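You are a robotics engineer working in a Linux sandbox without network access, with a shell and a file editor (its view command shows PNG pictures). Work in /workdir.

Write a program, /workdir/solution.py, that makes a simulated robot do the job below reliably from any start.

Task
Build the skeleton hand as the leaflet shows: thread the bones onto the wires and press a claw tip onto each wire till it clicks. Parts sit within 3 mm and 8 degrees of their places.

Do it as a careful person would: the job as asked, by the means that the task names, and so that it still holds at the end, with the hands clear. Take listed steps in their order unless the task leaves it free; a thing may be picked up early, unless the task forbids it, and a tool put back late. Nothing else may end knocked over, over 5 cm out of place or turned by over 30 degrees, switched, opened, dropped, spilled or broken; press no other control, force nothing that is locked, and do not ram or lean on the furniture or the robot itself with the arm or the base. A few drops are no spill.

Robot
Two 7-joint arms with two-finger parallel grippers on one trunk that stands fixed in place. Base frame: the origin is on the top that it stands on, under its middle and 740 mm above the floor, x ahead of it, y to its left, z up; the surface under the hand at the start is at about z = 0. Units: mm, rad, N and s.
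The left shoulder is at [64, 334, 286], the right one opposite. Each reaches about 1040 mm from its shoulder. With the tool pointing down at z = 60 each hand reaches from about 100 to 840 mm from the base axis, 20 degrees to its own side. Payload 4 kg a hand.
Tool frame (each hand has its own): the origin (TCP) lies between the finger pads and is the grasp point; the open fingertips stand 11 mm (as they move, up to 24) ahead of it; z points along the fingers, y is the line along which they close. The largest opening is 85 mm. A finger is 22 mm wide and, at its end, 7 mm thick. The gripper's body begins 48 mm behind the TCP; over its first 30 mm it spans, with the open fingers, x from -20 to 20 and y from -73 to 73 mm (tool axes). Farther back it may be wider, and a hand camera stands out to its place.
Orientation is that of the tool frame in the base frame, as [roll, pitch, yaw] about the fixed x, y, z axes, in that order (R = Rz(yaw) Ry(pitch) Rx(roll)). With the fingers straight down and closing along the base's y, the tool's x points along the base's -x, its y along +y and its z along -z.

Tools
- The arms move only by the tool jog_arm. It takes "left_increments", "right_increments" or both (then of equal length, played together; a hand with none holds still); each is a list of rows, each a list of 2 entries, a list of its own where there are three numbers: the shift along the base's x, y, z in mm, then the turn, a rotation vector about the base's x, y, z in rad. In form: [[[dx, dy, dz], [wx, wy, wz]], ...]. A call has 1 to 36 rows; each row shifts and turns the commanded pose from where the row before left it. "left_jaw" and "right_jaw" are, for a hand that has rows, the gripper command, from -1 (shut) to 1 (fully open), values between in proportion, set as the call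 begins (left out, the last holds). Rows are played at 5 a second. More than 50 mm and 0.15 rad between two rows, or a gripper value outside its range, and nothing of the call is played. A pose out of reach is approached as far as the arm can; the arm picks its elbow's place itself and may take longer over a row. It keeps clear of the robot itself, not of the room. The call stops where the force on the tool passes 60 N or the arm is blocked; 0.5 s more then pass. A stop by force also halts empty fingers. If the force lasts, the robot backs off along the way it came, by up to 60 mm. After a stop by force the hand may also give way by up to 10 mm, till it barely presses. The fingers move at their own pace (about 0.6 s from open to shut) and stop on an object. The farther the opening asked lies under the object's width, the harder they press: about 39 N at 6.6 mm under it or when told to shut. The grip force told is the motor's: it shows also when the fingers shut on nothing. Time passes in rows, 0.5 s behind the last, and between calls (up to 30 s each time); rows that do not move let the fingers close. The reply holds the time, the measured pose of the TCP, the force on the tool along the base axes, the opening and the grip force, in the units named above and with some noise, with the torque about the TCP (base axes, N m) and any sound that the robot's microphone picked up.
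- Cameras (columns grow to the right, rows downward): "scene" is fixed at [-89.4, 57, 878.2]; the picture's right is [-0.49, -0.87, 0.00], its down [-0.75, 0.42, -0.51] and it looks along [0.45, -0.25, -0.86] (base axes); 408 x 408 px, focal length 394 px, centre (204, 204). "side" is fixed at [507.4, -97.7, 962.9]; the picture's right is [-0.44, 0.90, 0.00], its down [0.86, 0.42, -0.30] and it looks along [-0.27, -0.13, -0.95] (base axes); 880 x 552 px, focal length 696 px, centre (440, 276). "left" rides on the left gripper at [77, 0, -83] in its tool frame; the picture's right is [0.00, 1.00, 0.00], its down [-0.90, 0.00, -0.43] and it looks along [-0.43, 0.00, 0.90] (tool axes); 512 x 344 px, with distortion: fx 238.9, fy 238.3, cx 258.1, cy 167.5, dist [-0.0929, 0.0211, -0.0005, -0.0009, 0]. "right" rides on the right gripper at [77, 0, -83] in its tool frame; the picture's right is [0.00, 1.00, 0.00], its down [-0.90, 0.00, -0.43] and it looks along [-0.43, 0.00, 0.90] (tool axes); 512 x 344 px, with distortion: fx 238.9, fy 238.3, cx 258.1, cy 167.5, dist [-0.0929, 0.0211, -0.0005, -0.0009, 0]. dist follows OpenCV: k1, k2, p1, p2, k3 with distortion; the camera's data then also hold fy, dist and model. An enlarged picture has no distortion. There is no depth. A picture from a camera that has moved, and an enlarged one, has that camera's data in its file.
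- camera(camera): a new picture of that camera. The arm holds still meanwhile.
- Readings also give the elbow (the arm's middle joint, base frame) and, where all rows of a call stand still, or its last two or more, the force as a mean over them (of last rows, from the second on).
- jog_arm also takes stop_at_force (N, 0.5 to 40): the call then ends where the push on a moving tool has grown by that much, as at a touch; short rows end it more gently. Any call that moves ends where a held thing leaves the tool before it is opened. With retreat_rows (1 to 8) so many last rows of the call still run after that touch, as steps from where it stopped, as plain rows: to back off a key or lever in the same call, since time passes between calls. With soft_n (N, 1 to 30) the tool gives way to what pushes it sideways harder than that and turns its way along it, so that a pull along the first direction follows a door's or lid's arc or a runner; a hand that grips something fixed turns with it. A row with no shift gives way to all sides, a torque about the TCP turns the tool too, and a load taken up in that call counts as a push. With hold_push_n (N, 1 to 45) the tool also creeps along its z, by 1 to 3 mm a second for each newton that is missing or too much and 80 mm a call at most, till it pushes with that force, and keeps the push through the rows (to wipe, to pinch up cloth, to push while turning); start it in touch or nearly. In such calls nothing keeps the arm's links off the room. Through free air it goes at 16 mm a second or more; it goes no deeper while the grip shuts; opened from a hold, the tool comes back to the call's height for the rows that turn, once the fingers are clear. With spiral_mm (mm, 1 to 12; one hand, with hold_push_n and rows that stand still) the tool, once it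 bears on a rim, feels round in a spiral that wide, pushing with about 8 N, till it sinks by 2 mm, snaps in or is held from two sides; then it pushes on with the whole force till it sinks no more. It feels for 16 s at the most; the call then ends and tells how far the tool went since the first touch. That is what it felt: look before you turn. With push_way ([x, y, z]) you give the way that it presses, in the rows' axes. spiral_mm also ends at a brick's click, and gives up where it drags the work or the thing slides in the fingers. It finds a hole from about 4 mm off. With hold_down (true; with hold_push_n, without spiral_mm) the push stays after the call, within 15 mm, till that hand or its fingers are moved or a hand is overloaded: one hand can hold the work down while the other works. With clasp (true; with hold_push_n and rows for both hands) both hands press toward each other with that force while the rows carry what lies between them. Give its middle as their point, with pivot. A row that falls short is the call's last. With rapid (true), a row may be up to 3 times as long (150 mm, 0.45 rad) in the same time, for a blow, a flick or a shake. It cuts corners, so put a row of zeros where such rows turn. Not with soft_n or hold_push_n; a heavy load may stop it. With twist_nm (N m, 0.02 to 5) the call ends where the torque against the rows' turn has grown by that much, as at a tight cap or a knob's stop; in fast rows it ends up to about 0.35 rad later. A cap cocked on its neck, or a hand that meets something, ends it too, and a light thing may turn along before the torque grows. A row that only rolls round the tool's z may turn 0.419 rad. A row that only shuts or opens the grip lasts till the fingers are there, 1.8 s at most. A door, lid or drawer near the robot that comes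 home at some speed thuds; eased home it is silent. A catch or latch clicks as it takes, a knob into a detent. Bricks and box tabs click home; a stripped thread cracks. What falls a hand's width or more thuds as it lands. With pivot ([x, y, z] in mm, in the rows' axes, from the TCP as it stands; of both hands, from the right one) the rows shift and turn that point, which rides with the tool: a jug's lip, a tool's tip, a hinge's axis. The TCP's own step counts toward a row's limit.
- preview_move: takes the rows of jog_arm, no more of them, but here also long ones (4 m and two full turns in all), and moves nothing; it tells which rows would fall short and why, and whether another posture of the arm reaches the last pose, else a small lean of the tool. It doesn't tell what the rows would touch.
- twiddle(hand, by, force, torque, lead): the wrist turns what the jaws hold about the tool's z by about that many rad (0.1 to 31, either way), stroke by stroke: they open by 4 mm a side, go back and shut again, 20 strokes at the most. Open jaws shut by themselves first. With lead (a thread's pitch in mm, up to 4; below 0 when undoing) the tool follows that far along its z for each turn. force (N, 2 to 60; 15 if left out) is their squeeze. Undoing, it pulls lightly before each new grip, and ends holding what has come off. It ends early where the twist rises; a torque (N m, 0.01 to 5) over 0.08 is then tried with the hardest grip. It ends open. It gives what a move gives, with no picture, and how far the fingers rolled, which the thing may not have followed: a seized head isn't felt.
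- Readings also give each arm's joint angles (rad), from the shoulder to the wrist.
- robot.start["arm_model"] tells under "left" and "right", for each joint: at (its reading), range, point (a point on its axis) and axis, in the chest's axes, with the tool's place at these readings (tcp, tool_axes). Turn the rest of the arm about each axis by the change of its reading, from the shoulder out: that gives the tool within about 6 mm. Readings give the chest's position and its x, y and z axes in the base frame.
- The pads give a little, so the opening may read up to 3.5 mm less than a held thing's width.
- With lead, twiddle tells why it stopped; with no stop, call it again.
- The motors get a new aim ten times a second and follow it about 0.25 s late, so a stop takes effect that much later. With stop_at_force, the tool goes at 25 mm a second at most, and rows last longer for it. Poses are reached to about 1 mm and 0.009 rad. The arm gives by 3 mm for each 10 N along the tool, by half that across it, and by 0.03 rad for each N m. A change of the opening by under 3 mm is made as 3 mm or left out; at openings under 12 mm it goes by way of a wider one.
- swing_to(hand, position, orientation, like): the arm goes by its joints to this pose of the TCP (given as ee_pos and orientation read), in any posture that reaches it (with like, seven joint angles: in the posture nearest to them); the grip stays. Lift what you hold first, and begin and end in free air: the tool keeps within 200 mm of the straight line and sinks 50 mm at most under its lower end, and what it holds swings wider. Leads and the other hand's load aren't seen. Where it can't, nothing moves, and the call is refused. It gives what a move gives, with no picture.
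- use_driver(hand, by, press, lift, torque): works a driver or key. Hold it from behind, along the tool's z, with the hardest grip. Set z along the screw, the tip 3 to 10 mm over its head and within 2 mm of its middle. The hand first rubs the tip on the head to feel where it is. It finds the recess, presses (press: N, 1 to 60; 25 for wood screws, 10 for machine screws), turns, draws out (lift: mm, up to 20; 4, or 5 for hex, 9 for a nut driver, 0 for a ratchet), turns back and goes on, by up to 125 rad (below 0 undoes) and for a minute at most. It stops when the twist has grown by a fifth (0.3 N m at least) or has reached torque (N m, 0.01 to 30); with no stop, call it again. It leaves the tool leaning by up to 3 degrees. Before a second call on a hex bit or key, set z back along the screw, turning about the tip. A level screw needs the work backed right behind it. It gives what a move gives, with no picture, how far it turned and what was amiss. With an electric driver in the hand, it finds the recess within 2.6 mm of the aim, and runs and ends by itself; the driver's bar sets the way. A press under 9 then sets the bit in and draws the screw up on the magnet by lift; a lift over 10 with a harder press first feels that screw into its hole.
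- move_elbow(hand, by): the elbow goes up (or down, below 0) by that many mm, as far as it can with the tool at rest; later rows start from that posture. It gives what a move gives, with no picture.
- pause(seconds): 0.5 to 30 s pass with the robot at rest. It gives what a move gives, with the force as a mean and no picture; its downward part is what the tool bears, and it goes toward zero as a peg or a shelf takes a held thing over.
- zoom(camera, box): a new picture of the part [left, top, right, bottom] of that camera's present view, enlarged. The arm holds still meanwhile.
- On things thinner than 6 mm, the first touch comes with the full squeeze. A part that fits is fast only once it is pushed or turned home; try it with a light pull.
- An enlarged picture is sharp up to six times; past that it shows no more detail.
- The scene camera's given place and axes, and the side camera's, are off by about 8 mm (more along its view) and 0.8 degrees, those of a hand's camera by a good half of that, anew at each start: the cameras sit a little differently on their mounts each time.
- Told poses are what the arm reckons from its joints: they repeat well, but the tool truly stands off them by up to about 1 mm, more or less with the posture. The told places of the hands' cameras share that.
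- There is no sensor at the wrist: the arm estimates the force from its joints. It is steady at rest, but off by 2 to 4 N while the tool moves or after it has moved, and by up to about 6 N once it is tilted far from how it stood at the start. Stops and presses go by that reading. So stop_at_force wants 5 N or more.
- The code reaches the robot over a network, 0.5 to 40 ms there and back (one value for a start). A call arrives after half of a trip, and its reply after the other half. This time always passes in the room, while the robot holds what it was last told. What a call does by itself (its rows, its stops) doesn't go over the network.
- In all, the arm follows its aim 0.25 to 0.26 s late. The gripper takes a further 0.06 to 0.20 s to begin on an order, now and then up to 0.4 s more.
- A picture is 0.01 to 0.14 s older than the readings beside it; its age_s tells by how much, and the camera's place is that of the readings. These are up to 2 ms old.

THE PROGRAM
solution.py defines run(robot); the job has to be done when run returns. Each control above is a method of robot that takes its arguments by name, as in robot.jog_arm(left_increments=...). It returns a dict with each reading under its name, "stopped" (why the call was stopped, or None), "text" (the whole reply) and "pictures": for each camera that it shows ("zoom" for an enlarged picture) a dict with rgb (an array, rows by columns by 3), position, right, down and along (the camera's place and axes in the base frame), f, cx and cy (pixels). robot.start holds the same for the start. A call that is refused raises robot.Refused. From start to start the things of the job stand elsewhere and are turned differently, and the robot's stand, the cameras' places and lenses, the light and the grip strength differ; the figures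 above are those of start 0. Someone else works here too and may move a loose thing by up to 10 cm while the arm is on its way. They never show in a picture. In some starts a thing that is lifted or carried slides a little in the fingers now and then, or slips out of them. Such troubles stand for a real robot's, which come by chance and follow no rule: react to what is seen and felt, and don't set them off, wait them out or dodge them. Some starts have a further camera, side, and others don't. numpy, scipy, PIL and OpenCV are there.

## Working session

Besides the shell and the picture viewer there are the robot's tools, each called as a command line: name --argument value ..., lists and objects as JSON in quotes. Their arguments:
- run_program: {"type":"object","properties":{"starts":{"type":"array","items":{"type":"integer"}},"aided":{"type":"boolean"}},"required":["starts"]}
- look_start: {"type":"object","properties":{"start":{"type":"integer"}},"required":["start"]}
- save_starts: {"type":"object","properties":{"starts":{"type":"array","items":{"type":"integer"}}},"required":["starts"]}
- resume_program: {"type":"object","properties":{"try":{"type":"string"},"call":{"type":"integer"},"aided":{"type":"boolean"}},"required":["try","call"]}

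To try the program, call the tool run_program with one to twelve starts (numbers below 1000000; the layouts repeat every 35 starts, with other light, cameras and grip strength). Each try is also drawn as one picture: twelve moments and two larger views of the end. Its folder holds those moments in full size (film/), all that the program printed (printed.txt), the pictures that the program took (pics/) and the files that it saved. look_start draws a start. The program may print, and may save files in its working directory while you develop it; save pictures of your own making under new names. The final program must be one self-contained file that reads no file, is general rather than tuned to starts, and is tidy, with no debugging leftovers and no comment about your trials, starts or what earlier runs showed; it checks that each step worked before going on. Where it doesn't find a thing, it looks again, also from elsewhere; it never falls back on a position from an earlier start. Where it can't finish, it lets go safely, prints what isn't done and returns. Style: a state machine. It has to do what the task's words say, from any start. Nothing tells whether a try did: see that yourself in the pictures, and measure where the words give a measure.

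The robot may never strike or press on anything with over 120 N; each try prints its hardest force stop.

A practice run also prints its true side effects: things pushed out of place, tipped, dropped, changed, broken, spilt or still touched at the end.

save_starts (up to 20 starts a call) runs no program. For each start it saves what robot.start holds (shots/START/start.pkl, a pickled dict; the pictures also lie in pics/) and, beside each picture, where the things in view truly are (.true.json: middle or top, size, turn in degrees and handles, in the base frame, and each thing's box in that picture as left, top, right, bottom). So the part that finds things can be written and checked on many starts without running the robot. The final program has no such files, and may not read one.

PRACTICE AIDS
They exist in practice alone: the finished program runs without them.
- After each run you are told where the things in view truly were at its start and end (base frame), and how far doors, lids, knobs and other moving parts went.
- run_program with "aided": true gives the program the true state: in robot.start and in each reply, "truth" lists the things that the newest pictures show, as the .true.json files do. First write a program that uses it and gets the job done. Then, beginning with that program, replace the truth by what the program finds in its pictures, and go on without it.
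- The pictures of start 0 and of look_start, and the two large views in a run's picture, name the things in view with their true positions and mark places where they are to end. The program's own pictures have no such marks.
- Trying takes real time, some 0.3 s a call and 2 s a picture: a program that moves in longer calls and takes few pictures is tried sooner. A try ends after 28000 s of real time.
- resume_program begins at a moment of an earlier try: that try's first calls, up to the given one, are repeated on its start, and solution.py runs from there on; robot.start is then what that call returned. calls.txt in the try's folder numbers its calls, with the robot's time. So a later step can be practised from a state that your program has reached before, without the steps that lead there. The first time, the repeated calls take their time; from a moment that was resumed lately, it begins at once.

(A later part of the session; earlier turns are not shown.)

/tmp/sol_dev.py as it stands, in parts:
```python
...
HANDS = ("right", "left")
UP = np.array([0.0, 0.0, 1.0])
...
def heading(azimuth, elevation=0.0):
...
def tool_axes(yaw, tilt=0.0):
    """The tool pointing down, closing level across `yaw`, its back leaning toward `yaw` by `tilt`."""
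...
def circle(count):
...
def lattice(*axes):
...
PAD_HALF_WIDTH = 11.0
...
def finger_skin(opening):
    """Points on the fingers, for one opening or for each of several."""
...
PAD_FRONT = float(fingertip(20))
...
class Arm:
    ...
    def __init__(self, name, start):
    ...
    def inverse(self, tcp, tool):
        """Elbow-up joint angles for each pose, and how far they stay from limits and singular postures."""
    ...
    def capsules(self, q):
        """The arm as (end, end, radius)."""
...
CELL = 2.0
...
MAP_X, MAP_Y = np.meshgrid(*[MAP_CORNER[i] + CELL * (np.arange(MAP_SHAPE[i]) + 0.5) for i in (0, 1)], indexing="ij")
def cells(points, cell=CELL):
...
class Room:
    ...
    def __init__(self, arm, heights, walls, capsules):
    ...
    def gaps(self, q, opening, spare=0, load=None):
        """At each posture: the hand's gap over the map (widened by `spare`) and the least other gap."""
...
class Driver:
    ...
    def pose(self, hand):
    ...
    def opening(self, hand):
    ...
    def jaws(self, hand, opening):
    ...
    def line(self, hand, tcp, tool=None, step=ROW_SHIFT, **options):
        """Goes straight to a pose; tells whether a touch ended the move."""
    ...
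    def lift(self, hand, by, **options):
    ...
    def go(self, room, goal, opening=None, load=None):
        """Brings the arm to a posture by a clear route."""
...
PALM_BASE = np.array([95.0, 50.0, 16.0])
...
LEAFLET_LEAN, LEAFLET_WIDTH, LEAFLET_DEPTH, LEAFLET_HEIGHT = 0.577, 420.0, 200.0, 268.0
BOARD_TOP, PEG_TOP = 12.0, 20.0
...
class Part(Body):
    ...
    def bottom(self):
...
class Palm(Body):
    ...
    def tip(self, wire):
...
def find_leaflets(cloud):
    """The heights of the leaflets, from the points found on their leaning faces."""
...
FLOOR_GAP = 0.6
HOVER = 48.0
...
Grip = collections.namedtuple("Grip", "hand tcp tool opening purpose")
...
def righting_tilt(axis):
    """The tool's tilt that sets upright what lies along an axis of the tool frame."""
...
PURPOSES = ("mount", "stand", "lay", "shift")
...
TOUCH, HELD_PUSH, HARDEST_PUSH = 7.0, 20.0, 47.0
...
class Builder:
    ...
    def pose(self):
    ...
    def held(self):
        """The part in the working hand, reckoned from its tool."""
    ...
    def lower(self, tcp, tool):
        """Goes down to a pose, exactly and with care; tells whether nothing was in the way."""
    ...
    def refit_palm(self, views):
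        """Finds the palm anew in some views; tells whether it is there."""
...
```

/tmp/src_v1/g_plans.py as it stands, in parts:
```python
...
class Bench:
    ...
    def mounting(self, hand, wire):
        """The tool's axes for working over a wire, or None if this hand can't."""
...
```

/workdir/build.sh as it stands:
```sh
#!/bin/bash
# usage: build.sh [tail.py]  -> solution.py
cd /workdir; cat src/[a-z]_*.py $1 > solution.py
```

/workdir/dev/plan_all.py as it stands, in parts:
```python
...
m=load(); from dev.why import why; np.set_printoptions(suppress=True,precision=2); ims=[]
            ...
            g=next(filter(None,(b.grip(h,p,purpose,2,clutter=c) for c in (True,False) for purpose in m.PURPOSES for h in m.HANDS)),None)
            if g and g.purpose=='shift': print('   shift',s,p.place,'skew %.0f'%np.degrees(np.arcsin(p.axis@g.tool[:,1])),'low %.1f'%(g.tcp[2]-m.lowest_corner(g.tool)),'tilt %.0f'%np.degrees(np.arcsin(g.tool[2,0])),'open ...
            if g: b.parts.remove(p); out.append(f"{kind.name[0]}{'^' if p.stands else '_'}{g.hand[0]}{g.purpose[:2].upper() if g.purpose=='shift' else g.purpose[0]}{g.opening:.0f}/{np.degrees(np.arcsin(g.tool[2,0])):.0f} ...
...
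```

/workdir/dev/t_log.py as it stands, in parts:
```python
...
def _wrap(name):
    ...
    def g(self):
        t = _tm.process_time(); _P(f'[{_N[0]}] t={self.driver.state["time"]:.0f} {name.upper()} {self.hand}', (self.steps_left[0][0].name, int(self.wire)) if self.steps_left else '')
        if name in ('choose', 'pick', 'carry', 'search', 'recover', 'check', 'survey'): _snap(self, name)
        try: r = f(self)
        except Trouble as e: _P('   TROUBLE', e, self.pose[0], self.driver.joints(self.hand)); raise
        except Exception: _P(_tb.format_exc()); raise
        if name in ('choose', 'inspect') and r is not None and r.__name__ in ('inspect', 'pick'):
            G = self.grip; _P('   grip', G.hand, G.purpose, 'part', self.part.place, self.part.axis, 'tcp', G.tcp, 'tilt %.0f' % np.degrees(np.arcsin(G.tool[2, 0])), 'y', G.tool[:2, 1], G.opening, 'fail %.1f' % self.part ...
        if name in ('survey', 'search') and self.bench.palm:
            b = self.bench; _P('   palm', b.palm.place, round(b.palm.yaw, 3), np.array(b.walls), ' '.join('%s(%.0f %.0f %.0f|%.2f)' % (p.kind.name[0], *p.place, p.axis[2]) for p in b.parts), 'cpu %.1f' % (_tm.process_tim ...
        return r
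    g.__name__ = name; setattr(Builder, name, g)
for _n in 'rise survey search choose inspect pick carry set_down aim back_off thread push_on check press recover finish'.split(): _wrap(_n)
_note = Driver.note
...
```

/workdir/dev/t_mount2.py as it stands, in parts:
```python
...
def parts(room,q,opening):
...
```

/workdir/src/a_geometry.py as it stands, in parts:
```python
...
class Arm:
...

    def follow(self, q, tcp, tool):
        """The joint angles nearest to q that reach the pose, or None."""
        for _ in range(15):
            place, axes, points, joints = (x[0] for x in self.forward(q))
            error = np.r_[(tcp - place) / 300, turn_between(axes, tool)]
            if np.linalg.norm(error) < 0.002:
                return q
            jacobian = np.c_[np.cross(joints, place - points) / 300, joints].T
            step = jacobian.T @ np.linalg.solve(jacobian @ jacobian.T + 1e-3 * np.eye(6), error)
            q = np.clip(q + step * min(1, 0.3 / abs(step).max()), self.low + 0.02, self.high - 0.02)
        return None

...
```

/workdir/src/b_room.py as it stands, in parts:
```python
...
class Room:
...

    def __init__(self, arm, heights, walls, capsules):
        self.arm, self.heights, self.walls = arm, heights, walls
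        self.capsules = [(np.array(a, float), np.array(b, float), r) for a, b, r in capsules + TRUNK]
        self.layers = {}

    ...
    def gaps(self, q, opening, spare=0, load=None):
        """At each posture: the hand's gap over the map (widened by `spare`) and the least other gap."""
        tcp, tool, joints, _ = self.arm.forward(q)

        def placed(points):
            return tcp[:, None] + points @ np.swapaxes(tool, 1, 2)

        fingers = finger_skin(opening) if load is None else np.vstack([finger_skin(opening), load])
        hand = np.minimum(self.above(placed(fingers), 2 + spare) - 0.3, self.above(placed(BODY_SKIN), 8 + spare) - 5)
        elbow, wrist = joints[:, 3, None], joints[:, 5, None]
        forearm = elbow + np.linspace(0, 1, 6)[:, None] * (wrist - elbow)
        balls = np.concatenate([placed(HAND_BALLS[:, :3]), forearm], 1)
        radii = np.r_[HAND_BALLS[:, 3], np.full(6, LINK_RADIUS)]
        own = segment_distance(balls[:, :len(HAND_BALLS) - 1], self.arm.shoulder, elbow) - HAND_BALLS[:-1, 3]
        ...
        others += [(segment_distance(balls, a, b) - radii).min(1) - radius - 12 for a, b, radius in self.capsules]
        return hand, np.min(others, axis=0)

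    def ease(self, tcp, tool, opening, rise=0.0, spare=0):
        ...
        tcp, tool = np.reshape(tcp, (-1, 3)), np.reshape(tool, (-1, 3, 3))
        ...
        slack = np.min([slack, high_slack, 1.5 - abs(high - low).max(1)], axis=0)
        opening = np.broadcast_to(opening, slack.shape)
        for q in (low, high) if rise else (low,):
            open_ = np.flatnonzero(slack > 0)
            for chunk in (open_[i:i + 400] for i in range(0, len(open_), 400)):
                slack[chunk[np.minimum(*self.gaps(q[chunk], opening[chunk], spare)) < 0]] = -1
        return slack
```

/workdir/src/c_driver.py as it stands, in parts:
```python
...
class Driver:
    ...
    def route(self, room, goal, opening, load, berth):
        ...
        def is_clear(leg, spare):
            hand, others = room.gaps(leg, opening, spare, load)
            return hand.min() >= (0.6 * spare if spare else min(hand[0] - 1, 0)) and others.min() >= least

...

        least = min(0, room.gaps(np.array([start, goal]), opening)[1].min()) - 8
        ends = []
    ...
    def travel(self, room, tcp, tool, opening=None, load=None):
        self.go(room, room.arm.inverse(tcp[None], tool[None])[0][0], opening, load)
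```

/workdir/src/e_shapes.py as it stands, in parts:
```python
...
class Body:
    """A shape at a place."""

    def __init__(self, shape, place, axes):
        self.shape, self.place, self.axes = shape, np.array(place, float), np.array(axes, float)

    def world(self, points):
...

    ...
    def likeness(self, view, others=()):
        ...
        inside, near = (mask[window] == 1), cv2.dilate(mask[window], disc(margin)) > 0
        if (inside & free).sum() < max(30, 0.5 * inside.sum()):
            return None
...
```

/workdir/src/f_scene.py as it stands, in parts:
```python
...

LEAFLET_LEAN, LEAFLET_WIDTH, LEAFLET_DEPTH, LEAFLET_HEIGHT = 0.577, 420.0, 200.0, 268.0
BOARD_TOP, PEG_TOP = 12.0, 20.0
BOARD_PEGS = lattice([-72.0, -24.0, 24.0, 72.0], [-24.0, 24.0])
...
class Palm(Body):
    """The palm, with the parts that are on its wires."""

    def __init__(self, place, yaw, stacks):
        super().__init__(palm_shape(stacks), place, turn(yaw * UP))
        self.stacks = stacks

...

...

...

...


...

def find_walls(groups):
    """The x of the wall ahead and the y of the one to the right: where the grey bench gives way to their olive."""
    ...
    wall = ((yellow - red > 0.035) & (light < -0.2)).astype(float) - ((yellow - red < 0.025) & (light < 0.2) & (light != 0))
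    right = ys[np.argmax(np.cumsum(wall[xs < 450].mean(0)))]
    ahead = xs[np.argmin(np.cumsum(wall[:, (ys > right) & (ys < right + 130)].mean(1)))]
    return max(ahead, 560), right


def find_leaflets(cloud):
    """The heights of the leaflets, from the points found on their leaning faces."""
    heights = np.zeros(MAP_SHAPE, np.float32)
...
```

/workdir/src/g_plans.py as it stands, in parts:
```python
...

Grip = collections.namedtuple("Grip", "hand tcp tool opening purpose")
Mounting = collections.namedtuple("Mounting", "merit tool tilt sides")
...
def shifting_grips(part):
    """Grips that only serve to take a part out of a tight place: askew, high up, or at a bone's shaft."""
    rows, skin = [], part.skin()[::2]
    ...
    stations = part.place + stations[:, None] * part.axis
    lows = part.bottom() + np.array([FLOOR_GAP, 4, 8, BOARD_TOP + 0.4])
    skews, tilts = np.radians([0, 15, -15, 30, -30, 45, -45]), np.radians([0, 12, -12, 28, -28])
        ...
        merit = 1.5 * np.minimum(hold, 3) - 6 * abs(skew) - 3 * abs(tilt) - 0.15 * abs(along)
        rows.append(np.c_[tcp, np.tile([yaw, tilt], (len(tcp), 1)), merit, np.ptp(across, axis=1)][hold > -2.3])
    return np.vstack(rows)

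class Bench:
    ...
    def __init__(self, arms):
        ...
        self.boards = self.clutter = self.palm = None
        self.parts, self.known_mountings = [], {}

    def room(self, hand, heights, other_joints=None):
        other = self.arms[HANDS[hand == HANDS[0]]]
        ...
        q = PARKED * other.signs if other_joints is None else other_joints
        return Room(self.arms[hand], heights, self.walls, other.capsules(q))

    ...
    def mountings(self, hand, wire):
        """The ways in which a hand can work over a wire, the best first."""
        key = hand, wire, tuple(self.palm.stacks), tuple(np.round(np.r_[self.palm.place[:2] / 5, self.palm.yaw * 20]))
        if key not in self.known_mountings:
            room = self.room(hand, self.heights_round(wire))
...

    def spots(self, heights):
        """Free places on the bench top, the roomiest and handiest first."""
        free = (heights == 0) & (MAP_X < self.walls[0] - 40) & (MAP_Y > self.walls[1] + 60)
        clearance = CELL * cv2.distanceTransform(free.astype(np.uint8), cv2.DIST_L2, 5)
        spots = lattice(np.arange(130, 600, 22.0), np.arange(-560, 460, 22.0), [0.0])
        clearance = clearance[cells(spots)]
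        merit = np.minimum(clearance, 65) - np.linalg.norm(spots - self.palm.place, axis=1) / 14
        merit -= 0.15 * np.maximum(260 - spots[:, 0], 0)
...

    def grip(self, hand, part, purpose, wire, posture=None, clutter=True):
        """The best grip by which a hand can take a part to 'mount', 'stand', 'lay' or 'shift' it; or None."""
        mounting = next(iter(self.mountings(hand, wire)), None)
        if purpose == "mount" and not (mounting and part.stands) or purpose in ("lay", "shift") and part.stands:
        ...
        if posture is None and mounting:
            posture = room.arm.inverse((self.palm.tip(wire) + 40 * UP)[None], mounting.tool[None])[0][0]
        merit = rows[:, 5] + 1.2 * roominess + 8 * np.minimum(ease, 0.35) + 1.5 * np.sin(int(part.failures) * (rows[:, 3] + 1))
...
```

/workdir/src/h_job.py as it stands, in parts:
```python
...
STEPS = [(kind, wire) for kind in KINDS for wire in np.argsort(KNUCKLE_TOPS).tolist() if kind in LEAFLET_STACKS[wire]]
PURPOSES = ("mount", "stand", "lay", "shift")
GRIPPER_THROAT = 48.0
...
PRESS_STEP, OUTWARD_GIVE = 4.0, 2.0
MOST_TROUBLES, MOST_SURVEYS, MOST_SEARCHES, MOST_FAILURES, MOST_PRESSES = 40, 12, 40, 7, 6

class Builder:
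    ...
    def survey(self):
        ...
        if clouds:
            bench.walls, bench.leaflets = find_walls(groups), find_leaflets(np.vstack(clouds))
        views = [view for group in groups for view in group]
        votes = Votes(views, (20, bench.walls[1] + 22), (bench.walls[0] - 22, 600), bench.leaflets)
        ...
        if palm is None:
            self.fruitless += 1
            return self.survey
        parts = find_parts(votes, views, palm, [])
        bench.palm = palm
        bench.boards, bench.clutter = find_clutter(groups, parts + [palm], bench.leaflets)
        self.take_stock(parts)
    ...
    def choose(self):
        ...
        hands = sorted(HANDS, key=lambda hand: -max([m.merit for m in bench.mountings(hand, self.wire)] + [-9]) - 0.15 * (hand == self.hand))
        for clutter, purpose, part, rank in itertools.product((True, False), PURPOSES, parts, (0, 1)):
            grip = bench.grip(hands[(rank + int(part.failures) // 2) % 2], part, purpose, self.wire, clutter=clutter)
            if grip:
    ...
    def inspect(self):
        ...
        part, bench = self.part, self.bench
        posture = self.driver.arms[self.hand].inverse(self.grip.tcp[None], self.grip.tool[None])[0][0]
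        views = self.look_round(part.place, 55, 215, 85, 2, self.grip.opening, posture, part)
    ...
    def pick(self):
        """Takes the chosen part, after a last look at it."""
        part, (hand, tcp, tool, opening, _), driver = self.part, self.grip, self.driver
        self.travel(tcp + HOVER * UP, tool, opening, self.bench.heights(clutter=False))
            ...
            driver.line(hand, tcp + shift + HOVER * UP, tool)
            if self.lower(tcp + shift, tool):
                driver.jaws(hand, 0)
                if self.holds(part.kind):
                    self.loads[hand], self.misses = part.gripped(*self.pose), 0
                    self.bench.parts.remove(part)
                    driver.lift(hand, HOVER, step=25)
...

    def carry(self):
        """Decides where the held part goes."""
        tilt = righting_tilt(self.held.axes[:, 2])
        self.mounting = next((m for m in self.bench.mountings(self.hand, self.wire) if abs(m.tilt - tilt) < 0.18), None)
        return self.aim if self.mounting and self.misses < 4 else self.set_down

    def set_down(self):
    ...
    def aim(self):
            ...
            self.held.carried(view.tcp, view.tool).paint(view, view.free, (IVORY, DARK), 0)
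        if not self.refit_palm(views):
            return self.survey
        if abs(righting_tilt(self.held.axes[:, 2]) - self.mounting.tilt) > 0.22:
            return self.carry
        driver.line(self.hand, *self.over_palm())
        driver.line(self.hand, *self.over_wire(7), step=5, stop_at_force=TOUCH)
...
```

View /workdir/start0/pics/000_side.png

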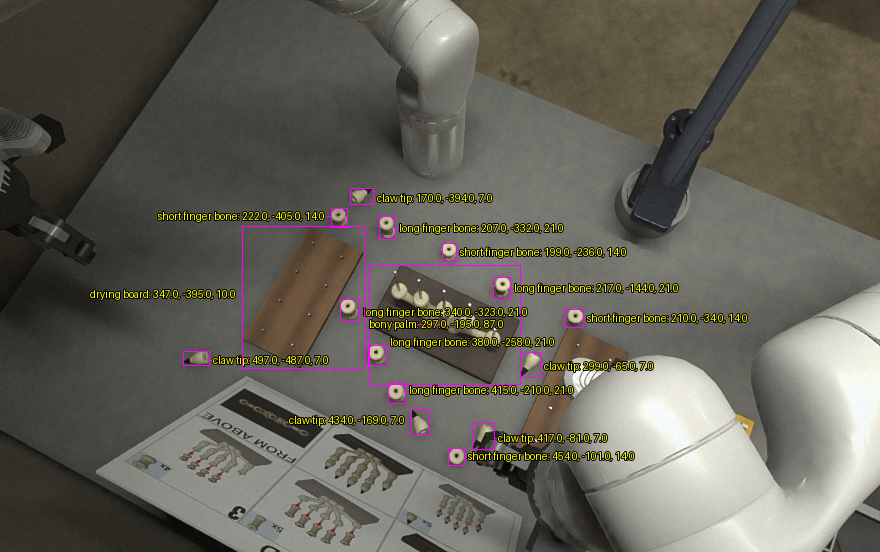

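```bash
cd /workdir && cat dev/data.py; cat dev/why.py; ls dev /tmp/bench*.pkl; ls runs/022_start0; tail -3 runs/022_start0/log.txt; df -h /workdir | tail -1; du -sh runs
```

```text
import pickle,numpy as np,json,glob,os,sys,cv2,time
sys.path.insert(0,'/workdir/dev'); sys.path.insert(0,'/workdir')
from mock import load
from mont import mont
from scipy.spatial.transform import Rotation
STARTS=[0,1,2,7,8,9,10,12,21,25,27,29]
def survey(m,s,run='016'):
    d=pickle.load(open(f'/workdir/runs/{run}_start{s}/log.pkl','rb'))
    eyes={h:m.Eye(d['start']['pictures'][h]) for h in m.HANDS}; groups={h:[] for h in m.HANDS}; fing={h:[] for h in m.HANDS}
    for e in d['log']:
        h=e['hand']; st=e['state']; p=np.array(st[h+'_ee_pos']); R=Rotation.from_euler('xyz',st[h+'_orientation']).as_matrix()
        (fing if e.get('finger') else groups)[h].append([m.View(eyes[h],q,p,R,st[h+'_gripper_width']) for q in e['pics']])
    f=f'/tmp/cal_{run}_{s}.pkl'
    if not os.path.exists(f):
        pts=[m.calibrate(eyes[h],groups[h],[g[0] for g in fing[h]]) for h in m.HANDS]
        pickle.dump((pts,{h:(eyes[h].mount,eyes[h].bench) for h in m.HANDS}),open(f,'wb'))
    pts,c=pickle.load(open(f,'rb'))
    for h in m.HANDS:
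        eyes[h].mount,eyes[h].bench=c[h]
        for g in groups[h]+fing[h]:
            for v in g: v.align()
    return d['start'],eyes,groups,fing,np.vstack(pts)
def truth(s):
    th={}
    for f in glob.glob(f'/workdir/shots/{s%35}/pics/*.true.json'):
        for t in json.load(open(f))['things']: th[(t['name'],tuple(t['centre']))]=t
    return list(th.values())
def draw(m,v,bodies,c=None,size=None,k=3,out=300):
    im=cv2.resize(v.rgb[:,:,::-1],None,fx=k,fy=k,interpolation=cv2.INTER_CUBIC); im=cv2.convertScaleAbs(im,alpha=min(3,200/np.percentile(im,99)))
    for b in bodies:
        for u in b.outline(v,np.zeros(v.size[::-1],np.uint8))[1]: cv2.circle(im,tuple((((u+.5)*k-.5)*8).astype(int)),8,(0,0,255),-1,cv2.LINE_AA,3)
    if c is None: return im
    u=(v.project(c)+.5)*k; r=size*v.scale(c)*k/2; f=out/(2*r)
    return cv2.warpAffine(im,np.array([[f,0,-(u[0]-r)*f],[0,f,-(u[1]-r)*f]]),(out,out),flags=cv2.INTER_AREA)
def probe(m,run,start,mount=None):
    L=pickle.load(open(f'/workdir/runs/{run}_start{start}/log.pkl','rb')); st=pickle.load(open(f'/workdir/shots/{start}/start.pkl','rb'))
    eye=m.Eye(st['pictures']['right']); eye.mount=np.array([5.1,-1.3,0,4.2,4,-1.3]) if mount is None else mount; eye.bench=np.float32([4.76,0,.063]); V=[]
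    for e in L:
        if 'dist' in e['pic']: continue
        s=e['state']; h=e['cam']; v=m.View(eye,e['pic'],np.array(s[h+'_ee_pos']),Rotation.from_euler('xyz',s[h+'_orientation']).as_matrix(),s[h+'_gripper_width']); v.tag=e['tag']; V.append(v)
    return V
NAMES={'long finger bone':'long bone','short finger bone':'short bone','claw tip':'claw tip'}
def compare(m,parts,T):
    out=[]; used=set()
    for t in T:
        if t['name'] not in NAMES: continue
        c=np.array(t['centre']); mid=lambda p:(p.skin().max(0)+p.skin().min(0))/2 if 0 else p.place+p.axes[:,2]*(p.kind.head-p.kind.foot)/2
        p=min(parts,key=lambda p:np.linalg.norm(mid(p)-c)); e=mid(p)-c; tilt=np.degrees(np.arccos(p.axis[2])); tt=t['tilt'] if p.kind is m.CLAW else min(t['tilt'],180-t['tilt'])
        bad=np.linalg.norm(e)>3.5 or p.kind.name!=NAMES[t['name']] or abs(tilt-tt)>8
        out.append((np.linalg.norm(e),abs(tilt-tt),getattr(p,'score',0)))
        if bad: print('    BAD',t['name'],c,t['tilt'],'->',p.kind.name,e.round(1),round(tilt),round(getattr(p,'score',0),2))
    return np.array(out)
def mapim(m,H,walls):
    im=cv2.applyColorMap((255*np.sqrt(H.clip(0,270)/270)).astype(np.uint8),cv2.COLORMAP_TURBO); im[(m.MAP_X>walls[0])|(m.MAP_Y<walls[1])]//=2
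    return im[240:620,50:760][::-1,::-1]
def load_bench(m,f,st):
    d=pickle.load(open(f,'rb')); b=m.Bench({h:m.Arm(h,st) for h in m.HANDS}); b.walls=d['walls']
    b.leaflets,b.boards,b.clutter=(d[k].astype(np.float32) for k in('leaflets','boards','clutter')); b.palm=m.Palm(*d['palm'],[()]*5); b.parts=[m.Part(m.KINDS[k],p,a) for k,p,a in d['parts']]; return b
def why(m,b,p):
    import numpy as np
    print('  WHY',p.kind.name,p.place,p.axis,'bottom %.1f'%p.bottom())
    rows=m.cross_grips(p,p.stands)
    for t in np.unique(rows[:,4]):
        r=rows[rows[:,4]==t]; tools=m.tool_axes(r[:,3],r[:,4]); o=''
        for h in m.HANDS:
            room=b.room(h,b.heights(p)); q,sl=room.arm.inverse(r[:,:3],tools); ok=sl>0.03
            if not ok.any(): o+=f' {h[0]} kin |'; continue
            g=room.gaps(q[ok],2*p.kind.radius+7); tcp=r[ok,:3]
            f=room.above(tcp[:,None]+m.finger_skin(2*p.kind.radius+7)@np.swapaxes(tools[ok],1,2),2)-1
            o+=f' {h[0]} hand {g[0].max():.1f} fing {f.max():.1f} oth {g[1].max():.0f} all {np.minimum(*g).max():.1f} |'
        if abs(t)<.7 or abs(t)>.9: print('     ',round(np.degrees(t)),len(r),o)
/tmp/bench0.pkl
/tmp/bench1.pkl
/tmp/bench10.pkl
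/tmp/bench12.pkl
/tmp/bench2.pkl
/tmp/bench21.pkl
/tmp/bench25.pkl
/tmp/bench27.pkl
/tmp/bench29.pkl
/tmp/bench3.pkl
/tmp/bench4.pkl
/tmp/bench5.pkl
/tmp/bench6.pkl
/tmp/bench7.pkl
/tmp/bench8.pkl
/tmp/bench9.pkl

dev:
__pycache__
ba.py
benches.py
data.py
ed.py
kin.py
lib.py
mm.py
mock.py
opt.json
plan_all.py
t_fing.py
t_log.py
t_mount.py
t_mount2.py
t_scene.py
t_survey.py
util.py
why.py
x_press.py
calls.txt
f
film
film.png
log.txt
pics
printed.txt
snap
solution.py
[1004] t=1336 CHOOSE left 
[1004] t=1336 FINISH left 
END 1345.1 troubles 0 surveys 2 searches 1 left 0
/dev/vda        252G  5.0G   77G   7% /
3.3G	runs
```

```bash
cd /workdir && cat > /tmp/e.py <<'EOF'
from dev.ed import ed
# per-constraint gaps, shunned postures, preference for roomy postures
ed('b','''    def __init__(self, arm, heights, walls, capsules):
        self.arm, self.heights, self.walls = arm, heights, walls
''','''    def __init__(self, arm, heights, walls, capsules, shunned):
        self.arm, self.heights, self.walls, self.shunned = arm, heights, walls, shunned
''',
'''the hand's gap over the map (widened by `spare`) and the least other gap."""''','''the hand's gap over the map (widened by `spare`), and a row of all other gaps."""''',
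'''        return hand, np.min(others, axis=0)
''','''        return hand, np.transpose(others)
''',
'''        opening = np.broadcast_to(opening, slack.shape)
        for q in (low, high) if rise else (low,):
            open_ = np.flatnonzero(slack > 0)
            for chunk in (open_[i:i + 400] for i in range(0, len(open_), 400)):
                slack[chunk[np.minimum(*self.gaps(q[chunk], opening[chunk], spare)) < 0]] = -1
''','''        opening = np.broadcast_to(opening, slack.shape)
        for q in (low, high) if rise else (low,):
            for posture in self.shunned:
                slack[abs(q - posture).max(1) < 0.17] = -1
            open_ = np.flatnonzero(slack > 0)
            for chunk in (open_[i:i + 400] for i in range(0, len(open_), 400)):
                hand, others = self.gaps(q[chunk], opening[chunk], spare)
                least = others.min(1)
                slack[chunk] = np.where(np.minimum(hand, least) < 0, -1, np.minimum(slack[chunk], 0.06 + least / 70))
''')
ed('c','''and others.min() >= least''','''and (others >= least).all()''',
'''        least = min(0, room.gaps(np.array([start, goal]), opening)[1].min()) - 8''','''        least = room.gaps(np.array([start, goal]), opening)[1].min(0, initial=0) - 8''',
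'''        self.go(room, room.arm.inverse(tcp[None], tool[None])[0][0], opening, load)
''','''        """Brings the tool to a pose; where that fails, the posture is shunned from then on."""
        goal = room.arm.posture(tcp, tool)
        try:
            self.go(room, goal, opening, load)
        except Trouble as trouble:
            if load is None or self.opening(room.arm.name) > 5:
                room.shunned.append(goal)
            raise trouble
''')
ed('a','''    def follow(self, q, tcp, tool):''','''    def posture(self, tcp, tool):
        return self.inverse(tcp[None], tool[None])[0][0]

    def follow(self, q, tcp, tool):''')
ed('e','''    """A shape at a place."""

''','''    """A shape at a place."""

    least_in_sight = 0.5

''','''max(30, 0.5 * inside.sum())''','''max(30, self.least_in_sight * inside.sum())''')
ed('f','''    """The palm, with the parts that are on its wires."""

''','''    """The palm, with the parts that are on its wires."""

    least_in_sight = 0.1

''',
'''def find_walls(groups):''','''def find_walls(groups, leaflets):''',
'''    right = ys[np.argmax(np.cumsum(wall[xs < 450].mean(0)))]
    ahead = xs[np.argmin(np.cumsum(wall[:, (ys > right) & (ys < right + 130)].mean(1)))]
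    return max(ahead, 560), right
''','''    right = ys[np.argmax(np.cumsum(wall[xs < 450].mean(0)))]
    ahead = xs[np.argmin(np.cumsum(wall[:, (ys > right) & (ys < right + 130)].mean(1) + 0.05))]
    if leaflets.any():
        backs = (MAP_X * (leaflets > 0)).max(0)
        ahead = min(ahead, np.median(backs[leaflets.max(0) >= LEAFLET_HEIGHT]) + LEAFLET_GAP)
    return max(ahead, 560), right
''',
'''LEAFLET_LEAN, LEAFLET_WIDTH, LEAFLET_DEPTH, LEAFLET_HEIGHT = 0.577, 420.0, 200.0, 268.0
''','''LEAFLET_LEAN, LEAFLET_WIDTH, LEAFLET_DEPTH, LEAFLET_HEIGHT, LEAFLET_GAP = 0.577, 420.0, 200.0, 268.0, 18.0
''')
ed('g','''Grip = collections.namedtuple("Grip", "hand tcp tool opening purpose")''','''Grip = collections.namedtuple("Grip", "hand tcp tool opening purpose stroke", defaults=[None])''',
'''    """Grips that only serve to take a part out of a tight place: askew, high up, or at a bone's shaft."""''','''    """Grips that only serve to take a part out of a tight place: askew, shallow, or at a bone's shaft."""''',
'''np.array([FLOOR_GAP, 4, 8, BOARD_TOP + 0.4])''','''np.array([FLOOR_GAP, 3.5, 6.5])''',
'''[hold > -2.3]''','''[hold > 1.8]''',
'''        self.parts, self.known_mountings = [], {}
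''','''        self.parts, self.known_mountings = [], {}
        self.shunned = {hand: [] for hand in HANDS}
''',
'''other.capsules(q))''','''other.capsules(q), self.shunned[hand])''',
'''        key = hand, wire, tuple(self.palm.stacks), tuple(np.round(np.r_[self.palm.place[:2] / 5, self.palm.yaw * 20]))
''','''        whereabouts = tuple(np.round(np.r_[self.palm.place[:2] / 5, self.palm.yaw * 20]))
        key = hand, wire, tuple(self.palm.stacks), whereabouts, len(self.shunned[hand])
''',
'''    def spots(self, heights):
        """Free places on the bench top, the roomiest and handiest first."""
        free = (heights == 0) & (MAP_X < self.walls[0] - 40) & (MAP_Y > self.walls[1] + 60)
        clearance = CELL * cv2.distanceTransform(free.astype(np.uint8), cv2.DIST_L2, 5)
        spots = lattice(np.arange(130, 600, 22.0), np.arange(-560, 460, 22.0), [0.0])
        clearance = clearance[cells(spots)]
''','''    def clearance(self, heights, places):
        """How far places lie from the nearest thing."""
        free = (heights == 0) & (MAP_X < self.walls[0] - 40) & (MAP_Y > self.walls[1] + 60)
        return CELL * cv2.distanceTransform(free.astype(np.uint8), cv2.DIST_L2, 5)[cells(places)]

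    def spots(self, heights):
        """Free places on the bench top, the roomiest and handiest first."""
        spots = lattice(np.arange(130, 600, 22.0), np.arange(-560, 460, 22.0), [0.0])
        clearance = self.clearance(heights, spots)
''',
'''    def grip(self, hand, part, purpose, wire, posture=None, clutter=True):
        """The best grip by which a hand can take a part to 'mount', 'stand', 'lay' or 'shift' it; or None."""
''','''    def nudging(self, hand, part, clutter):
        """The best stroke by which the shut fingertips can push a part to where it has more room; or None."""
        heights, skin = self.heights(part, clutter), part.skin()[::2]
        room, outline = self.room(hand, heights), skin[skin[:, 2] > part.bottom() + 2][::3]
        way, length = lattice(circle(24), [20.0, 35.0, 55.0, 80.0]).T
        strokes = length[:, None] * heading(way)
        swept = outline + strokes[:, None, None] * np.linspace(0.15, 1, 8)[:, None, None]
        blocked = (heights[cells(swept)] > swept[..., 2]).mean(2).max(1)
        gain = np.minimum(self.clearance(heights, part.place + np.vstack([strokes, np.zeros(3)])), 42)
        gain = gain[:-1] - gain[-1]
        rows = []
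        for i in np.flatnonzero((blocked < 0.04) & (gain > 4)):
            for low, (quarter, tilt) in itertools.product((part.bottom() + 3, BOARD_TOP + 0.8, PALM_BASE[2] + 0.8),
                                                          lattice(circle(4), [0, -0.3, 0.3])):
                tool = tool_axes(way[i] + quarter, tilt)
                fingers = finger_skin(0) @ tool.T
                fingers += (low - fingers[:, 2].min()) * UP
                if skin[:, 2].max() > low + 1.5:
                    behind = (fingers[fingers[:, 2] < skin[:, 2].max()] @ heading(way[i])).max()
                    behind += ((part.place - skin[skin[:, 2] > low]) @ heading(way[i])).max() + 2
                    tcp = (part.place - behind * heading(way[i])) * (1, 1, 0) + fingers[0] - tool @ finger_skin(0)[0]
                    merit = gain[i] - 0.15 * length[i] - 0.8 * low - 6 * abs(tilt) + 3 * abs(np.sin(quarter))
                    rows.append(np.r_[tcp, way[i] + quarter, tilt, merit, strokes[i]])
        rows = np.reshape(rows, (-1, 9))
        for share in (0, 0.25, 0.5, 0.75, 1):
            if len(rows):
                ease = room.ease(rows[:, :3] + share * rows[:, 6:], tool_axes(rows[:, 3], rows[:, 4]), 0, HOVER)
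                rows[:, 5] += 4 * np.minimum(ease, 0.3)
                rows = rows[ease > 0.03]
        if not len(rows):
            return None
        best = rows[rows[:, 5].argmax()]
        return Grip(hand, best[:3], tool_axes(*best[3:5]), 0, "nudge", best[6:])

    def grip(self, hand, part, purpose, wire, posture=None, clutter=True):
        """The best grip by which a hand can 'mount', 'stand', 'lay', 'shift' or 'nudge' a part; or None."""
        if purpose == "nudge":
            return self.nudging(hand, part, clutter)
''',
'''room.arm.inverse((self.palm.tip(wire) + 40 * UP)[None], mounting.tool[None])[0][0]''','''room.arm.posture(self.palm.tip(wire) + 40 * UP, mounting.tool)''')
ed('h','''PURPOSES = ("mount", "stand", "lay", "shift")''','''PURPOSES = ("mount", "stand", "lay", "shift", "nudge")''',
'''40, 12, 40, 7, 6''','''40, 12, 40, 10, 6''',
'''            bench.walls, bench.leaflets = find_walls(groups), find_leaflets(np.vstack(clouds))
''','''            bench.leaflets = find_leaflets(np.vstack(clouds))
            bench.walls = find_walls(groups, bench.leaflets)
''',
'''        for clutter, purpose, part, rank in itertools.product((True, False), PURPOSES, parts, (0, 1)):
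''','''        stubborn = [(True, "nudge", part, rank) for part in parts[:1] if int(part.failures) % 3 == 2 for rank in (0, 1)]
        for clutter, purpose, part, rank in stubborn + list(itertools.product((True, False), PURPOSES, parts, (0, 1))):
''',
'''        self.fruitless += 1
        return self.survey

    def inspect''','''        self.fruitless += 1
        bench.shunned = {hand: [] for hand in HANDS}
        return self.survey

    def inspect''',
'''self.driver.arms[self.hand].inverse(self.grip.tcp[None], self.grip.tool[None])[0][0]''','''self.driver.arms[self.hand].posture(self.grip.tcp, self.grip.tool)''',
'''(hand, tcp, tool, opening, _), driver''','''(hand, tcp, tool, opening, purpose, _), driver''',
'''            if self.lower(tcp + shift, tool):
                driver.jaws(hand, 0)
''','''            if self.lower(tcp + shift, tool):
                if purpose == "nudge":
                    return self.nudge
                driver.jaws(hand, 0)
''',
'''    def carry(self):
        """Decides where the held part goes."""
        tilt = righting_tilt(self.held.axes[:, 2])
        self.mounting = next((m for m in self.bench.mountings(self.hand, self.wire) if abs(m.tilt - tilt) < 0.18), None)
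        return self.aim if self.mounting and self.misses < 4 else self.set_down
''','''    def nudge(self):
        """Pushes the chosen part out of its tight place."""
        start = self.pose[0]
        self.driver.line(self.hand, start + self.grip.stroke, step=4, stop_at_force=TOUCH)
        self.part.place = self.lost_at = self.part.place + self.pose[0] - start
        self.part.failures += 1
        self.driver.lift(self.hand, HOVER, step=25)
        return self.search

    def carry(self):
        """Decides where the held part goes, and by another way over the wire after each miss."""
        tilt = righting_tilt(self.held.axes[:, 2])
        mountings = [m for m in self.bench.mountings(self.hand, self.wire) if abs(m.tilt - tilt) < 0.18]
        if not mountings or self.misses > 4:
            return self.set_down
        self.mounting = mountings[min(2 * max(self.misses - 1, 0), len(mountings) - 1)]
        return self.aim
''',
'''        if not self.refit_palm(views):
            return self.survey
        if abs(righting_tilt(self.held.axes[:, 2]) - self.mounting.tilt) > 0.22:
''','''        if not self.refit_palm(views):
            self.misses += 1
            return self.survey
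        if abs(righting_tilt(self.held.axes[:, 2]) - self.mounting.tilt) > 0.22:
''')
EOF
./py /tmp/e.py && sed -i 's/pick carry set_down/pick nudge carry set_down/' dev/t_log.py && sed -i "s/'fail %.1f' % self.part.failures/G.stroke, 'fail %.1f' % self.part.failures/" dev/t_log.py && sed -i "s/np.degrees(np.arcsin(g.tool\[2,0\])),'open/np.degrees(np.arcsin(g.tool[2,0])),g.stroke,'open/; s/g.purpose=='shift': print('   shift',s/g.purpose in('shift','nudge'): print('  ',g.purpose,g.hand,s/" dev/plan_all.py && ./build.sh && time ./py dev/plan_all.py 0 1 2 3 4 5 6 7 8 9 10 12 21 25 27 29
```

```text
   shift right 0 [ 492.96 -477.18    9.12] skew 14 low 3.5 tilt 12 None open 36 held [ 0.69  0.   21.06]
   shift right 0 [291.2  -62.95   9.13] skew 0 low 6.5 tilt -12 None open 26 held [-4.16 -0.   24.85]
0 l^lm36/0 l^rm36/0 l^rm36/0 l^lm36/0 l^rm36/0 s^rm36/0 s^rm36/0 s^lm36/0 s^rs36/-35 c_rl34/0 c_rl34/-35 c_rSH36/12 c_rl34/0 c_rSH26/-12 4s
   shift right 1 [ 273.03 -336.07    9.48] skew 45 low 0.6 tilt -28 None open 47 held [ 6.33 -0.   16.75]
1 l_ls36/-45 l_rs36/-35 l^rm36/0 l^rm36/0 l^lm36/0 s^rs36/-20 s^rm36/0 s^rm36/0 s^lm36/0 c_rl34/-40 c_rs34/-45 c_rSH47/-28 c_rl26/0 c_ls34/-45 4s
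   nudge right 2 [ 237.29 -348.99    9.11] skew -73 low 12.7 tilt -17 [-17.5  -30.31   0.  ] open 0 held [ 8.9   0.   28.76]
2 l^rm36/-11 l^rm36/-11 l^rm36/-11 l^rm36/-11 l^rm36/-11 s^rm36/-11 s^rm36/-11 s^rm36/-11 s^rm36/-11 c_rl34/-10 c_rl34/-10 c_rl34/-10 c_rs26/-45 c_rn0/-17 3s
   shift right 3 [ 465.15 -284.35   10.49] skew 15 low 3.5 tilt -28 None open 45 held [ 4.44 -0.   19.89]
3 l^rm36/0 l^rm36/0 l_rSH45/-28 l^rm36/0 l^rm36/0 s^rm36/0 s^rm36/0 s^rm36/0 s^rm36/0 c_rl34/-20 2s
   shift right 4 [140.82 183.79   9.1 ] skew 43 low 0.6 tilt 0 None open 41 held [ 5.91 -0.   15.82]
4 l^lm36/0 l^rm36/0 l^rm36/0 l^rm36/0 l^rm36/0 s^lm36/0 s^rm36/0 s^rm36/0 s^rm36/0 c_rSH41/0 c_rl34/-35 c_rl34/-10 c_rl34/0 c_ll34/20 4s
5 l^rs36/0 l^rs36/-20 l^rm36/0 l^rm36/0 l^rm36/0 s^rm36/0 s^rm36/0 s^rm36/0 s^rm36/0 c_rs34/55 c_rl34/0 c_rl34/0 c_rs34/-45 c_rl34/10 4s
6 l^rm36/0 l^rm36/0 l^lm36/0 l^rs36/-20 l^rm36/0 s^rm36/0 s^rm36/0 s^rm36/0 s^rm36/0 c_rl34/10 c_rl34/-20 c_rl34/-10 c_rs34/-45 c_rl34/-40 3s
   shift right 7 [ 462.75 -385.03   10.5 ] skew 0 low 6.5 tilt 0 None open 33 held [ 0.    0.   20.32]
   shift right 7 [250.3  -53.99   9.13] skew -29 low 6.5 tilt -12 None open 37 held [ 9.95  0.   21.86]
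7 l^rm36/0 l^rm36/0 l_rSH33/0 l^rm36/0 l^rm36/0 s^lm36/0 s^lm36/0 s^rm36/0 s^rm36/0 c_rl34/-10 c_rl26/-10 c_rl34/-10 c_rSH37/-12 c_rl34/-20 4s
8 l_rs36/-35 l^rs36/-20 l^rm36/0 l^rm36/0 l_rs36/-40 s_rs36/-35 s^rm36/0 s^rm36/0 s^rm36/0 c_rl34/-10 c_rs34/-45 c_rl34/0 c_rs34/55 c_rl34/0 4s
   shift right 9 [ 413.14 -234.41   12.7 ] skew 0 low 6.5 tilt 0 None open 33 held [ 0.    0.   18.11]
   shift right 9 [ 403.52 -297.56    9.13] skew -14 low 3.5 tilt -28 None open 35 held [-6.43 -0.   27.21]
   shift right 9 [159.26   5.37   9.12] skew -14 low 0.6 tilt 0 None open 35 held [ 3.  -0.  15.8]
9 l_rSH33/0 l^rm36/0 l^rm36/0 l^lm36/0 l^rm36/0 s^rs36/-40 s^rm36/0 s^rm36/0 s^lm36/0 c_rl34/0 c_rl34/-10 c_rSH35/-28 c_rl34/0 c_rSH35/0 5s
   shift right 10 [491.09 -69.51  21.13] skew 0 low 18.5 tilt -12 None open 34 held [-5.31 -0.   25.1 ]
10 l^rs36/10 l^rm36/0 l^rm36/0 l^rm36/0 l^rm36/0 s^rm36/0 s^rm36/0 s^rm36/0 s^rm36/0 c_rl34/0 c_rs34/-45 c_ls34/-45 c_rSH34/-12 c_rl34/-20 5s
12 l^lm36/0 l^rm36/0 l^rm36/0 l^rm36/0 l^rm36/0 s^rm36/0 s^rm36/0 s^lm36/0 s^rm36/0 c_rl34/0 c_rs34/-45 c_rl34/0 c_rl34/-20 c_rl34/-20 3s
21 l^lm36/0 l^rm36/0 l^rm36/0 l^rm36/0 l^rm36/0 s^lm36/0 s_ls36/-35 s^rs36/-45 s^rm36/0 c_ll34/0 c_rl34/0 c_rs34/55 c_rl34/-40 c_rl34/-10 4s
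   shift left 25 [357.   -18.93   9.12] skew -43 low 3.5 tilt 0 None open 38 held [ 3.  -0.  18.7]
25 l^rs36/-20 l^rm36/0 l^rm36/0 l^rm36/0 l^rm36/0 s^lm36/0 s^rm36/0 s_rs36/-35 s^rm36/0 c_rs34/-45 c_rs34/-45 c_rs34/55 c_rs34/-45 c_lSH38/0 4s
27 l^rm36/0 l^rm36/0 l^rm36/0 l^rm36/0 l^lm36/0 s^rm36/0 s^rm36/0 s^rm36/0 s^rm36/0 c_ll34/-20 c_rl34/10 c_rs34/-45 c_rs34/-45 c_rl34/20 3s
   shift right 29 [ 283.36 -280.6     9.11] skew -43 low 0.6 tilt -28 None open 46 held [-1.57  0.   21.37]
29 l^rm36/0 l^rm36/0 l^lm36/0 l^rs36/-20 l_rl36/0 s_rs36/-35 s^rm36/0 s^rm36/0 s^rm36/0 c_rSH46/-28 c_ll34/0 c_ll34/0 c_rl34/-10 c_rl34/-10 5s
real	1m12.763s
user	1m9.934s
sys	0m2.332s
```

```bash
cd /workdir && cat > /tmp/e.py <<'EOF'
from dev.ed import ed
ed('g','''        hold = np.minimum(PAD_HALF_WIDTH - 4.5 - abs(on_pad[..., 0]), PAD_FRONT - on_pad[..., 2]).max(1)
''','''        hold = np.sort(np.minimum(PAD_HALF_WIDTH - 2.5 - abs(on_pad[..., 0]), PAD_FRONT - on_pad[..., 2]))[:, -2]
''')
EOF
./py /tmp/e.py && echo '{"claws":1,"code":"PURPOSES=(\"nudge\",); MOST_SURVEYS=1"}' > dev/opt.json && ./build.sh dev/t_log.py
```

```text
(no output)
```

run_program --starts '[2,25,0]'

```text
start 2: the program ran to its end; ended at 752 s after 502 calls; force stops 0; side effects: none; picture: runs/023_start2/film.png
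truly, at the start (base frame, mm): bony palm middle [186.0, -237.0, 87.0], turned -93.0 degrees; long finger bone middle [327.0, -87.0, 21.0], turned -160.0 degrees; long finger bone middle [444.0, -323.0, 21.0], turned 142.0 degrees; long finger bone middle [239.0, -34.0, 33.0], turned 166.0 degrees; long finger bone middle [274.0, -480.0, 21.0], turned -154.0 degrees; long finger bone middle [421.0, -197.0, 21.0], turned -128.0 degrees; short finger bone middle [150.0, 56.0, 14.0], turned 11.0 degrees; short finger bone middle [380.0, -499.0, 14.0], turned -145.0 degrees; short finger bone middle [427.0, -71.0, 14.0], turned 17.0 degrees; short finger bone middle [455.0, -478.0, 14.0], turned 158.0 degrees; claw tip middle [390.0, -104.0, 7.0], turned -2.0 degrees; claw tip middle [368.0, -242.0, 7.0], turned -87.0 degrees; claw tip middle [367.0, -332.0, 7.0], turned -68.0 degrees; claw tip middle [219.0, -423.0, 7.0], turned -43.0 degrees; claw tip middle [243.0, -343.0, 7.0], turned 140.0 degrees; leaflet middle [581.0, -200.0, 133.0], turned -90.0 degrees
truly, at the end (base frame, mm): bony palm middle [186.0, -235.0, 87.0], turned -92.0 degrees; long finger bone middle [327.0, -87.0, 21.0], turned -160.0 degrees; long finger bone middle [444.0, -323.0, 21.0], turned 142.0 degrees; long finger bone middle [239.0, -34.0, 33.0], turned 166.0 degrees; long finger bone middle [274.0, -480.0, 21.0], turned -154.0 degrees; long finger bone middle [421.0, -197.0, 21.0], turned -128.0 degrees; short finger bone middle [150.0, 56.0, 14.0], turned 11.0 degrees; short finger bone middle [380.0, -499.0, 14.0], turned -145.0 degrees; short finger bone middle [427.0, -71.0, 14.0], turned 17.0 degrees; short finger bone middle [455.0, -478.0, 14.0], turned 158.0 degrees;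 claw tip middle [390.0, -104.0, 7.0], turned -2.0 degrees; claw tip middle [368.0, -242.0, 7.0], turned -87.0 degrees; claw tip middle [362.0, -323.0, 7.0], turned -87.0 degrees; claw tip middle [207.0, -438.0, 7.0], turned -148.0 degrees; claw tip middle [276.0, -283.0, 7.0], turned 143.0 degrees
Not done: the claw tip of the thumb.
Not done: the claw tip of the little finger.
Not done: the claw tip of the index finger.
Not done: the claw tip of the ring finger.
Not done: the claw tip of the middle finger.

start 25: the program ran to its end; ended at 354 s after 252 calls; force stops 0; side effects: none; picture: runs/023_start25/film.png
truly, at the start (base frame, mm): bony palm middle [333.0, -164.0, 87.0], turned -96.0 degrees; long finger bone middle [463.0, 170.0, 21.0], turned 88.0 degrees; long finger bone middle [276.0, -396.0, 21.0], turned -52.0 degrees; long finger bone middle [244.0, 114.0, 21.0], turned 5.0 degrees; long finger bone middle [321.0, -443.0, 21.0], turned 174.0 degrees; long finger bone middle [502.0, -100.0, 21.0], turned -125.0 degrees; short finger bone middle [474.0, -159.0, 14.0], turned 7.0 degrees; short finger bone middle [250.0, -295.0, 14.0], turned -154.0 degrees; short finger bone middle [442.0, -261.0, 14.0], turned -36.0 degrees; short finger bone middle [363.0, -281.0, 10.0], turned -6.0 degrees; claw tip middle [350.0, -22.0, 7.0], turned -120.0 degrees; claw tip middle [237.0, -123.0, 7.0], turned 66.0 degrees; claw tip middle [239.0, -24.0, 7.0], turned 56.0 degrees; claw tip middle [462.0, -456.0, 7.0], turned -89.0 degrees; claw tip middle [541.0, -416.0, 7.0], turned -48.0 degrees; drying board middle [407.0, -354.0, 10.0], turned -93.0 degrees
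truly, at the end (base frame, mm): bony palm middle [333.0, -164.0, 87.0], turned -96.0 degrees; long finger bone middle [463.0, 170.0, 21.0], turned 88.0 degrees; long finger bone middle [276.0, -396.0, 21.0], turned -52.0 degrees; long finger bone middle [244.0, 114.0, 21.0], turned 5.0 degrees; long finger bone middle [321.0, -443.0, 21.0], turned 174.0 degrees; long finger bone middle [502.0, -100.0, 21.0], turned -125.0 degrees; short finger bone middle [474.0, -159.0, 14.0], turned 7.0 degrees; short finger bone middle [250.0, -295.0, 14.0], turned -154.0 degrees; short finger bone middle [442.0, -261.0, 14.0], turned -36.0 degrees; short finger bone middle [363.0, -281.0, 10.0], turned -6.0 degrees; claw tip middle [413.0, -47.0, 7.0], turned 48.0 degrees; claw tip middle [237.0, -123.0, 7.0], turned 66.0 degrees; claw tip middle [239.0, -24.0, 7.0], turned 56.0 degrees; claw tip middle [462.0, -456.0, 7.0], turned -89.0 degrees; claw tip middle [541.0, -416.0, 7.0], turned -48.0 degrees
Not done: the claw tip of the thumb.
Not done: the claw tip of the little finger.
Not done: the claw tip of the index finger.
Not done: the claw tip of the ring finger.
Not done: the claw tip of the middle finger.

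start 0: the program ran to its end; ended at 192 s after 138 calls; force stops 0; side effects: none; picture: runs/023_start0/film.png
truly, at the start (base frame, mm): bony palm middle [297.0, -195.0, 87.0], turned -90.0 degrees; long finger bone middle [217.0, -144.0, 21.0], turned -39.0 degrees; long finger bone middle [207.0, -332.0, 21.0], turned 56.0 degrees; long finger bone middle [415.0, -210.0, 21.0], turned 117.0 degrees; long finger bone middle [340.0, -323.0, 21.0], turned 40.0 degrees; long finger bone middle [380.0, -258.0, 21.0], turned 156.0 degrees; short finger bone middle [210.0, -34.0, 14.0], turned -168.0 degrees; short finger bone middle [199.0, -236.0, 14.0], turned -9.0 degrees; short finger bone middle [454.0, -101.0, 14.0], turned -85.0 degrees; short finger bone middle [222.0, -405.0, 14.0], turned 158.0 degrees; claw tip middle [417.0, -81.0, 7.0], turned 30.0 degrees; claw tip middle [434.0, -169.0, 7.0], turned -82.0 degrees; claw tip middle [299.0, -65.0, 7.0], turned -112.0 degrees; claw tip middle [497.0, -487.0, 7.0], turned -11.0 degrees; claw tip middle [170.0, -394.0, 7.0], turned -159.0 degrees; drying board middle [347.0, -395.0, 10.0], turned -90.0 degrees
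truly, at the end (base frame, mm): bony palm middle [297.0, -195.0, 87.0], turned -90.0 degrees; long finger bone middle [217.0, -144.0, 21.0], turned -39.0 degrees; long finger bone middle [207.0, -332.0, 21.0], turned 56.0 degrees; long finger bone middle [415.0, -210.0, 21.0], turned 117.0 degrees; long finger bone middle [340.0, -323.0, 21.0], turned 40.0 degrees; long finger bone middle [380.0, -258.0, 21.0], turned 156.0 degrees; short finger bone middle [210.0, -34.0, 14.0], turned -168.0 degrees; short finger bone middle [199.0, -236.0, 14.0], turned -9.0 degrees; short finger bone middle [454.0, -101.0, 14.0], turned -85.0 degrees; short finger bone middle [222.0, -405.0, 14.0], turned 158.0 degrees; claw tip middle [417.0, -81.0, 7.0], turned 30.0 degrees; claw tip middle [434.0, -169.0, 7.0], turned -82.0 degrees; claw tip middle [311.0, -72.0, 7.0], turned -124.0 degrees; claw tip middle [497.0, -487.0, 7.0], turned -11.0 degrees; claw tip middle [163.0, -381.0, 7.0], turned -177.0 degrees
Not done: the claw tip of the thumb.
Not done: the claw tip of the little finger.
Not done: the claw tip of the index finger.
Not done: the claw tip of the ring finger.
Not done: the claw tip of the middle finger.
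```

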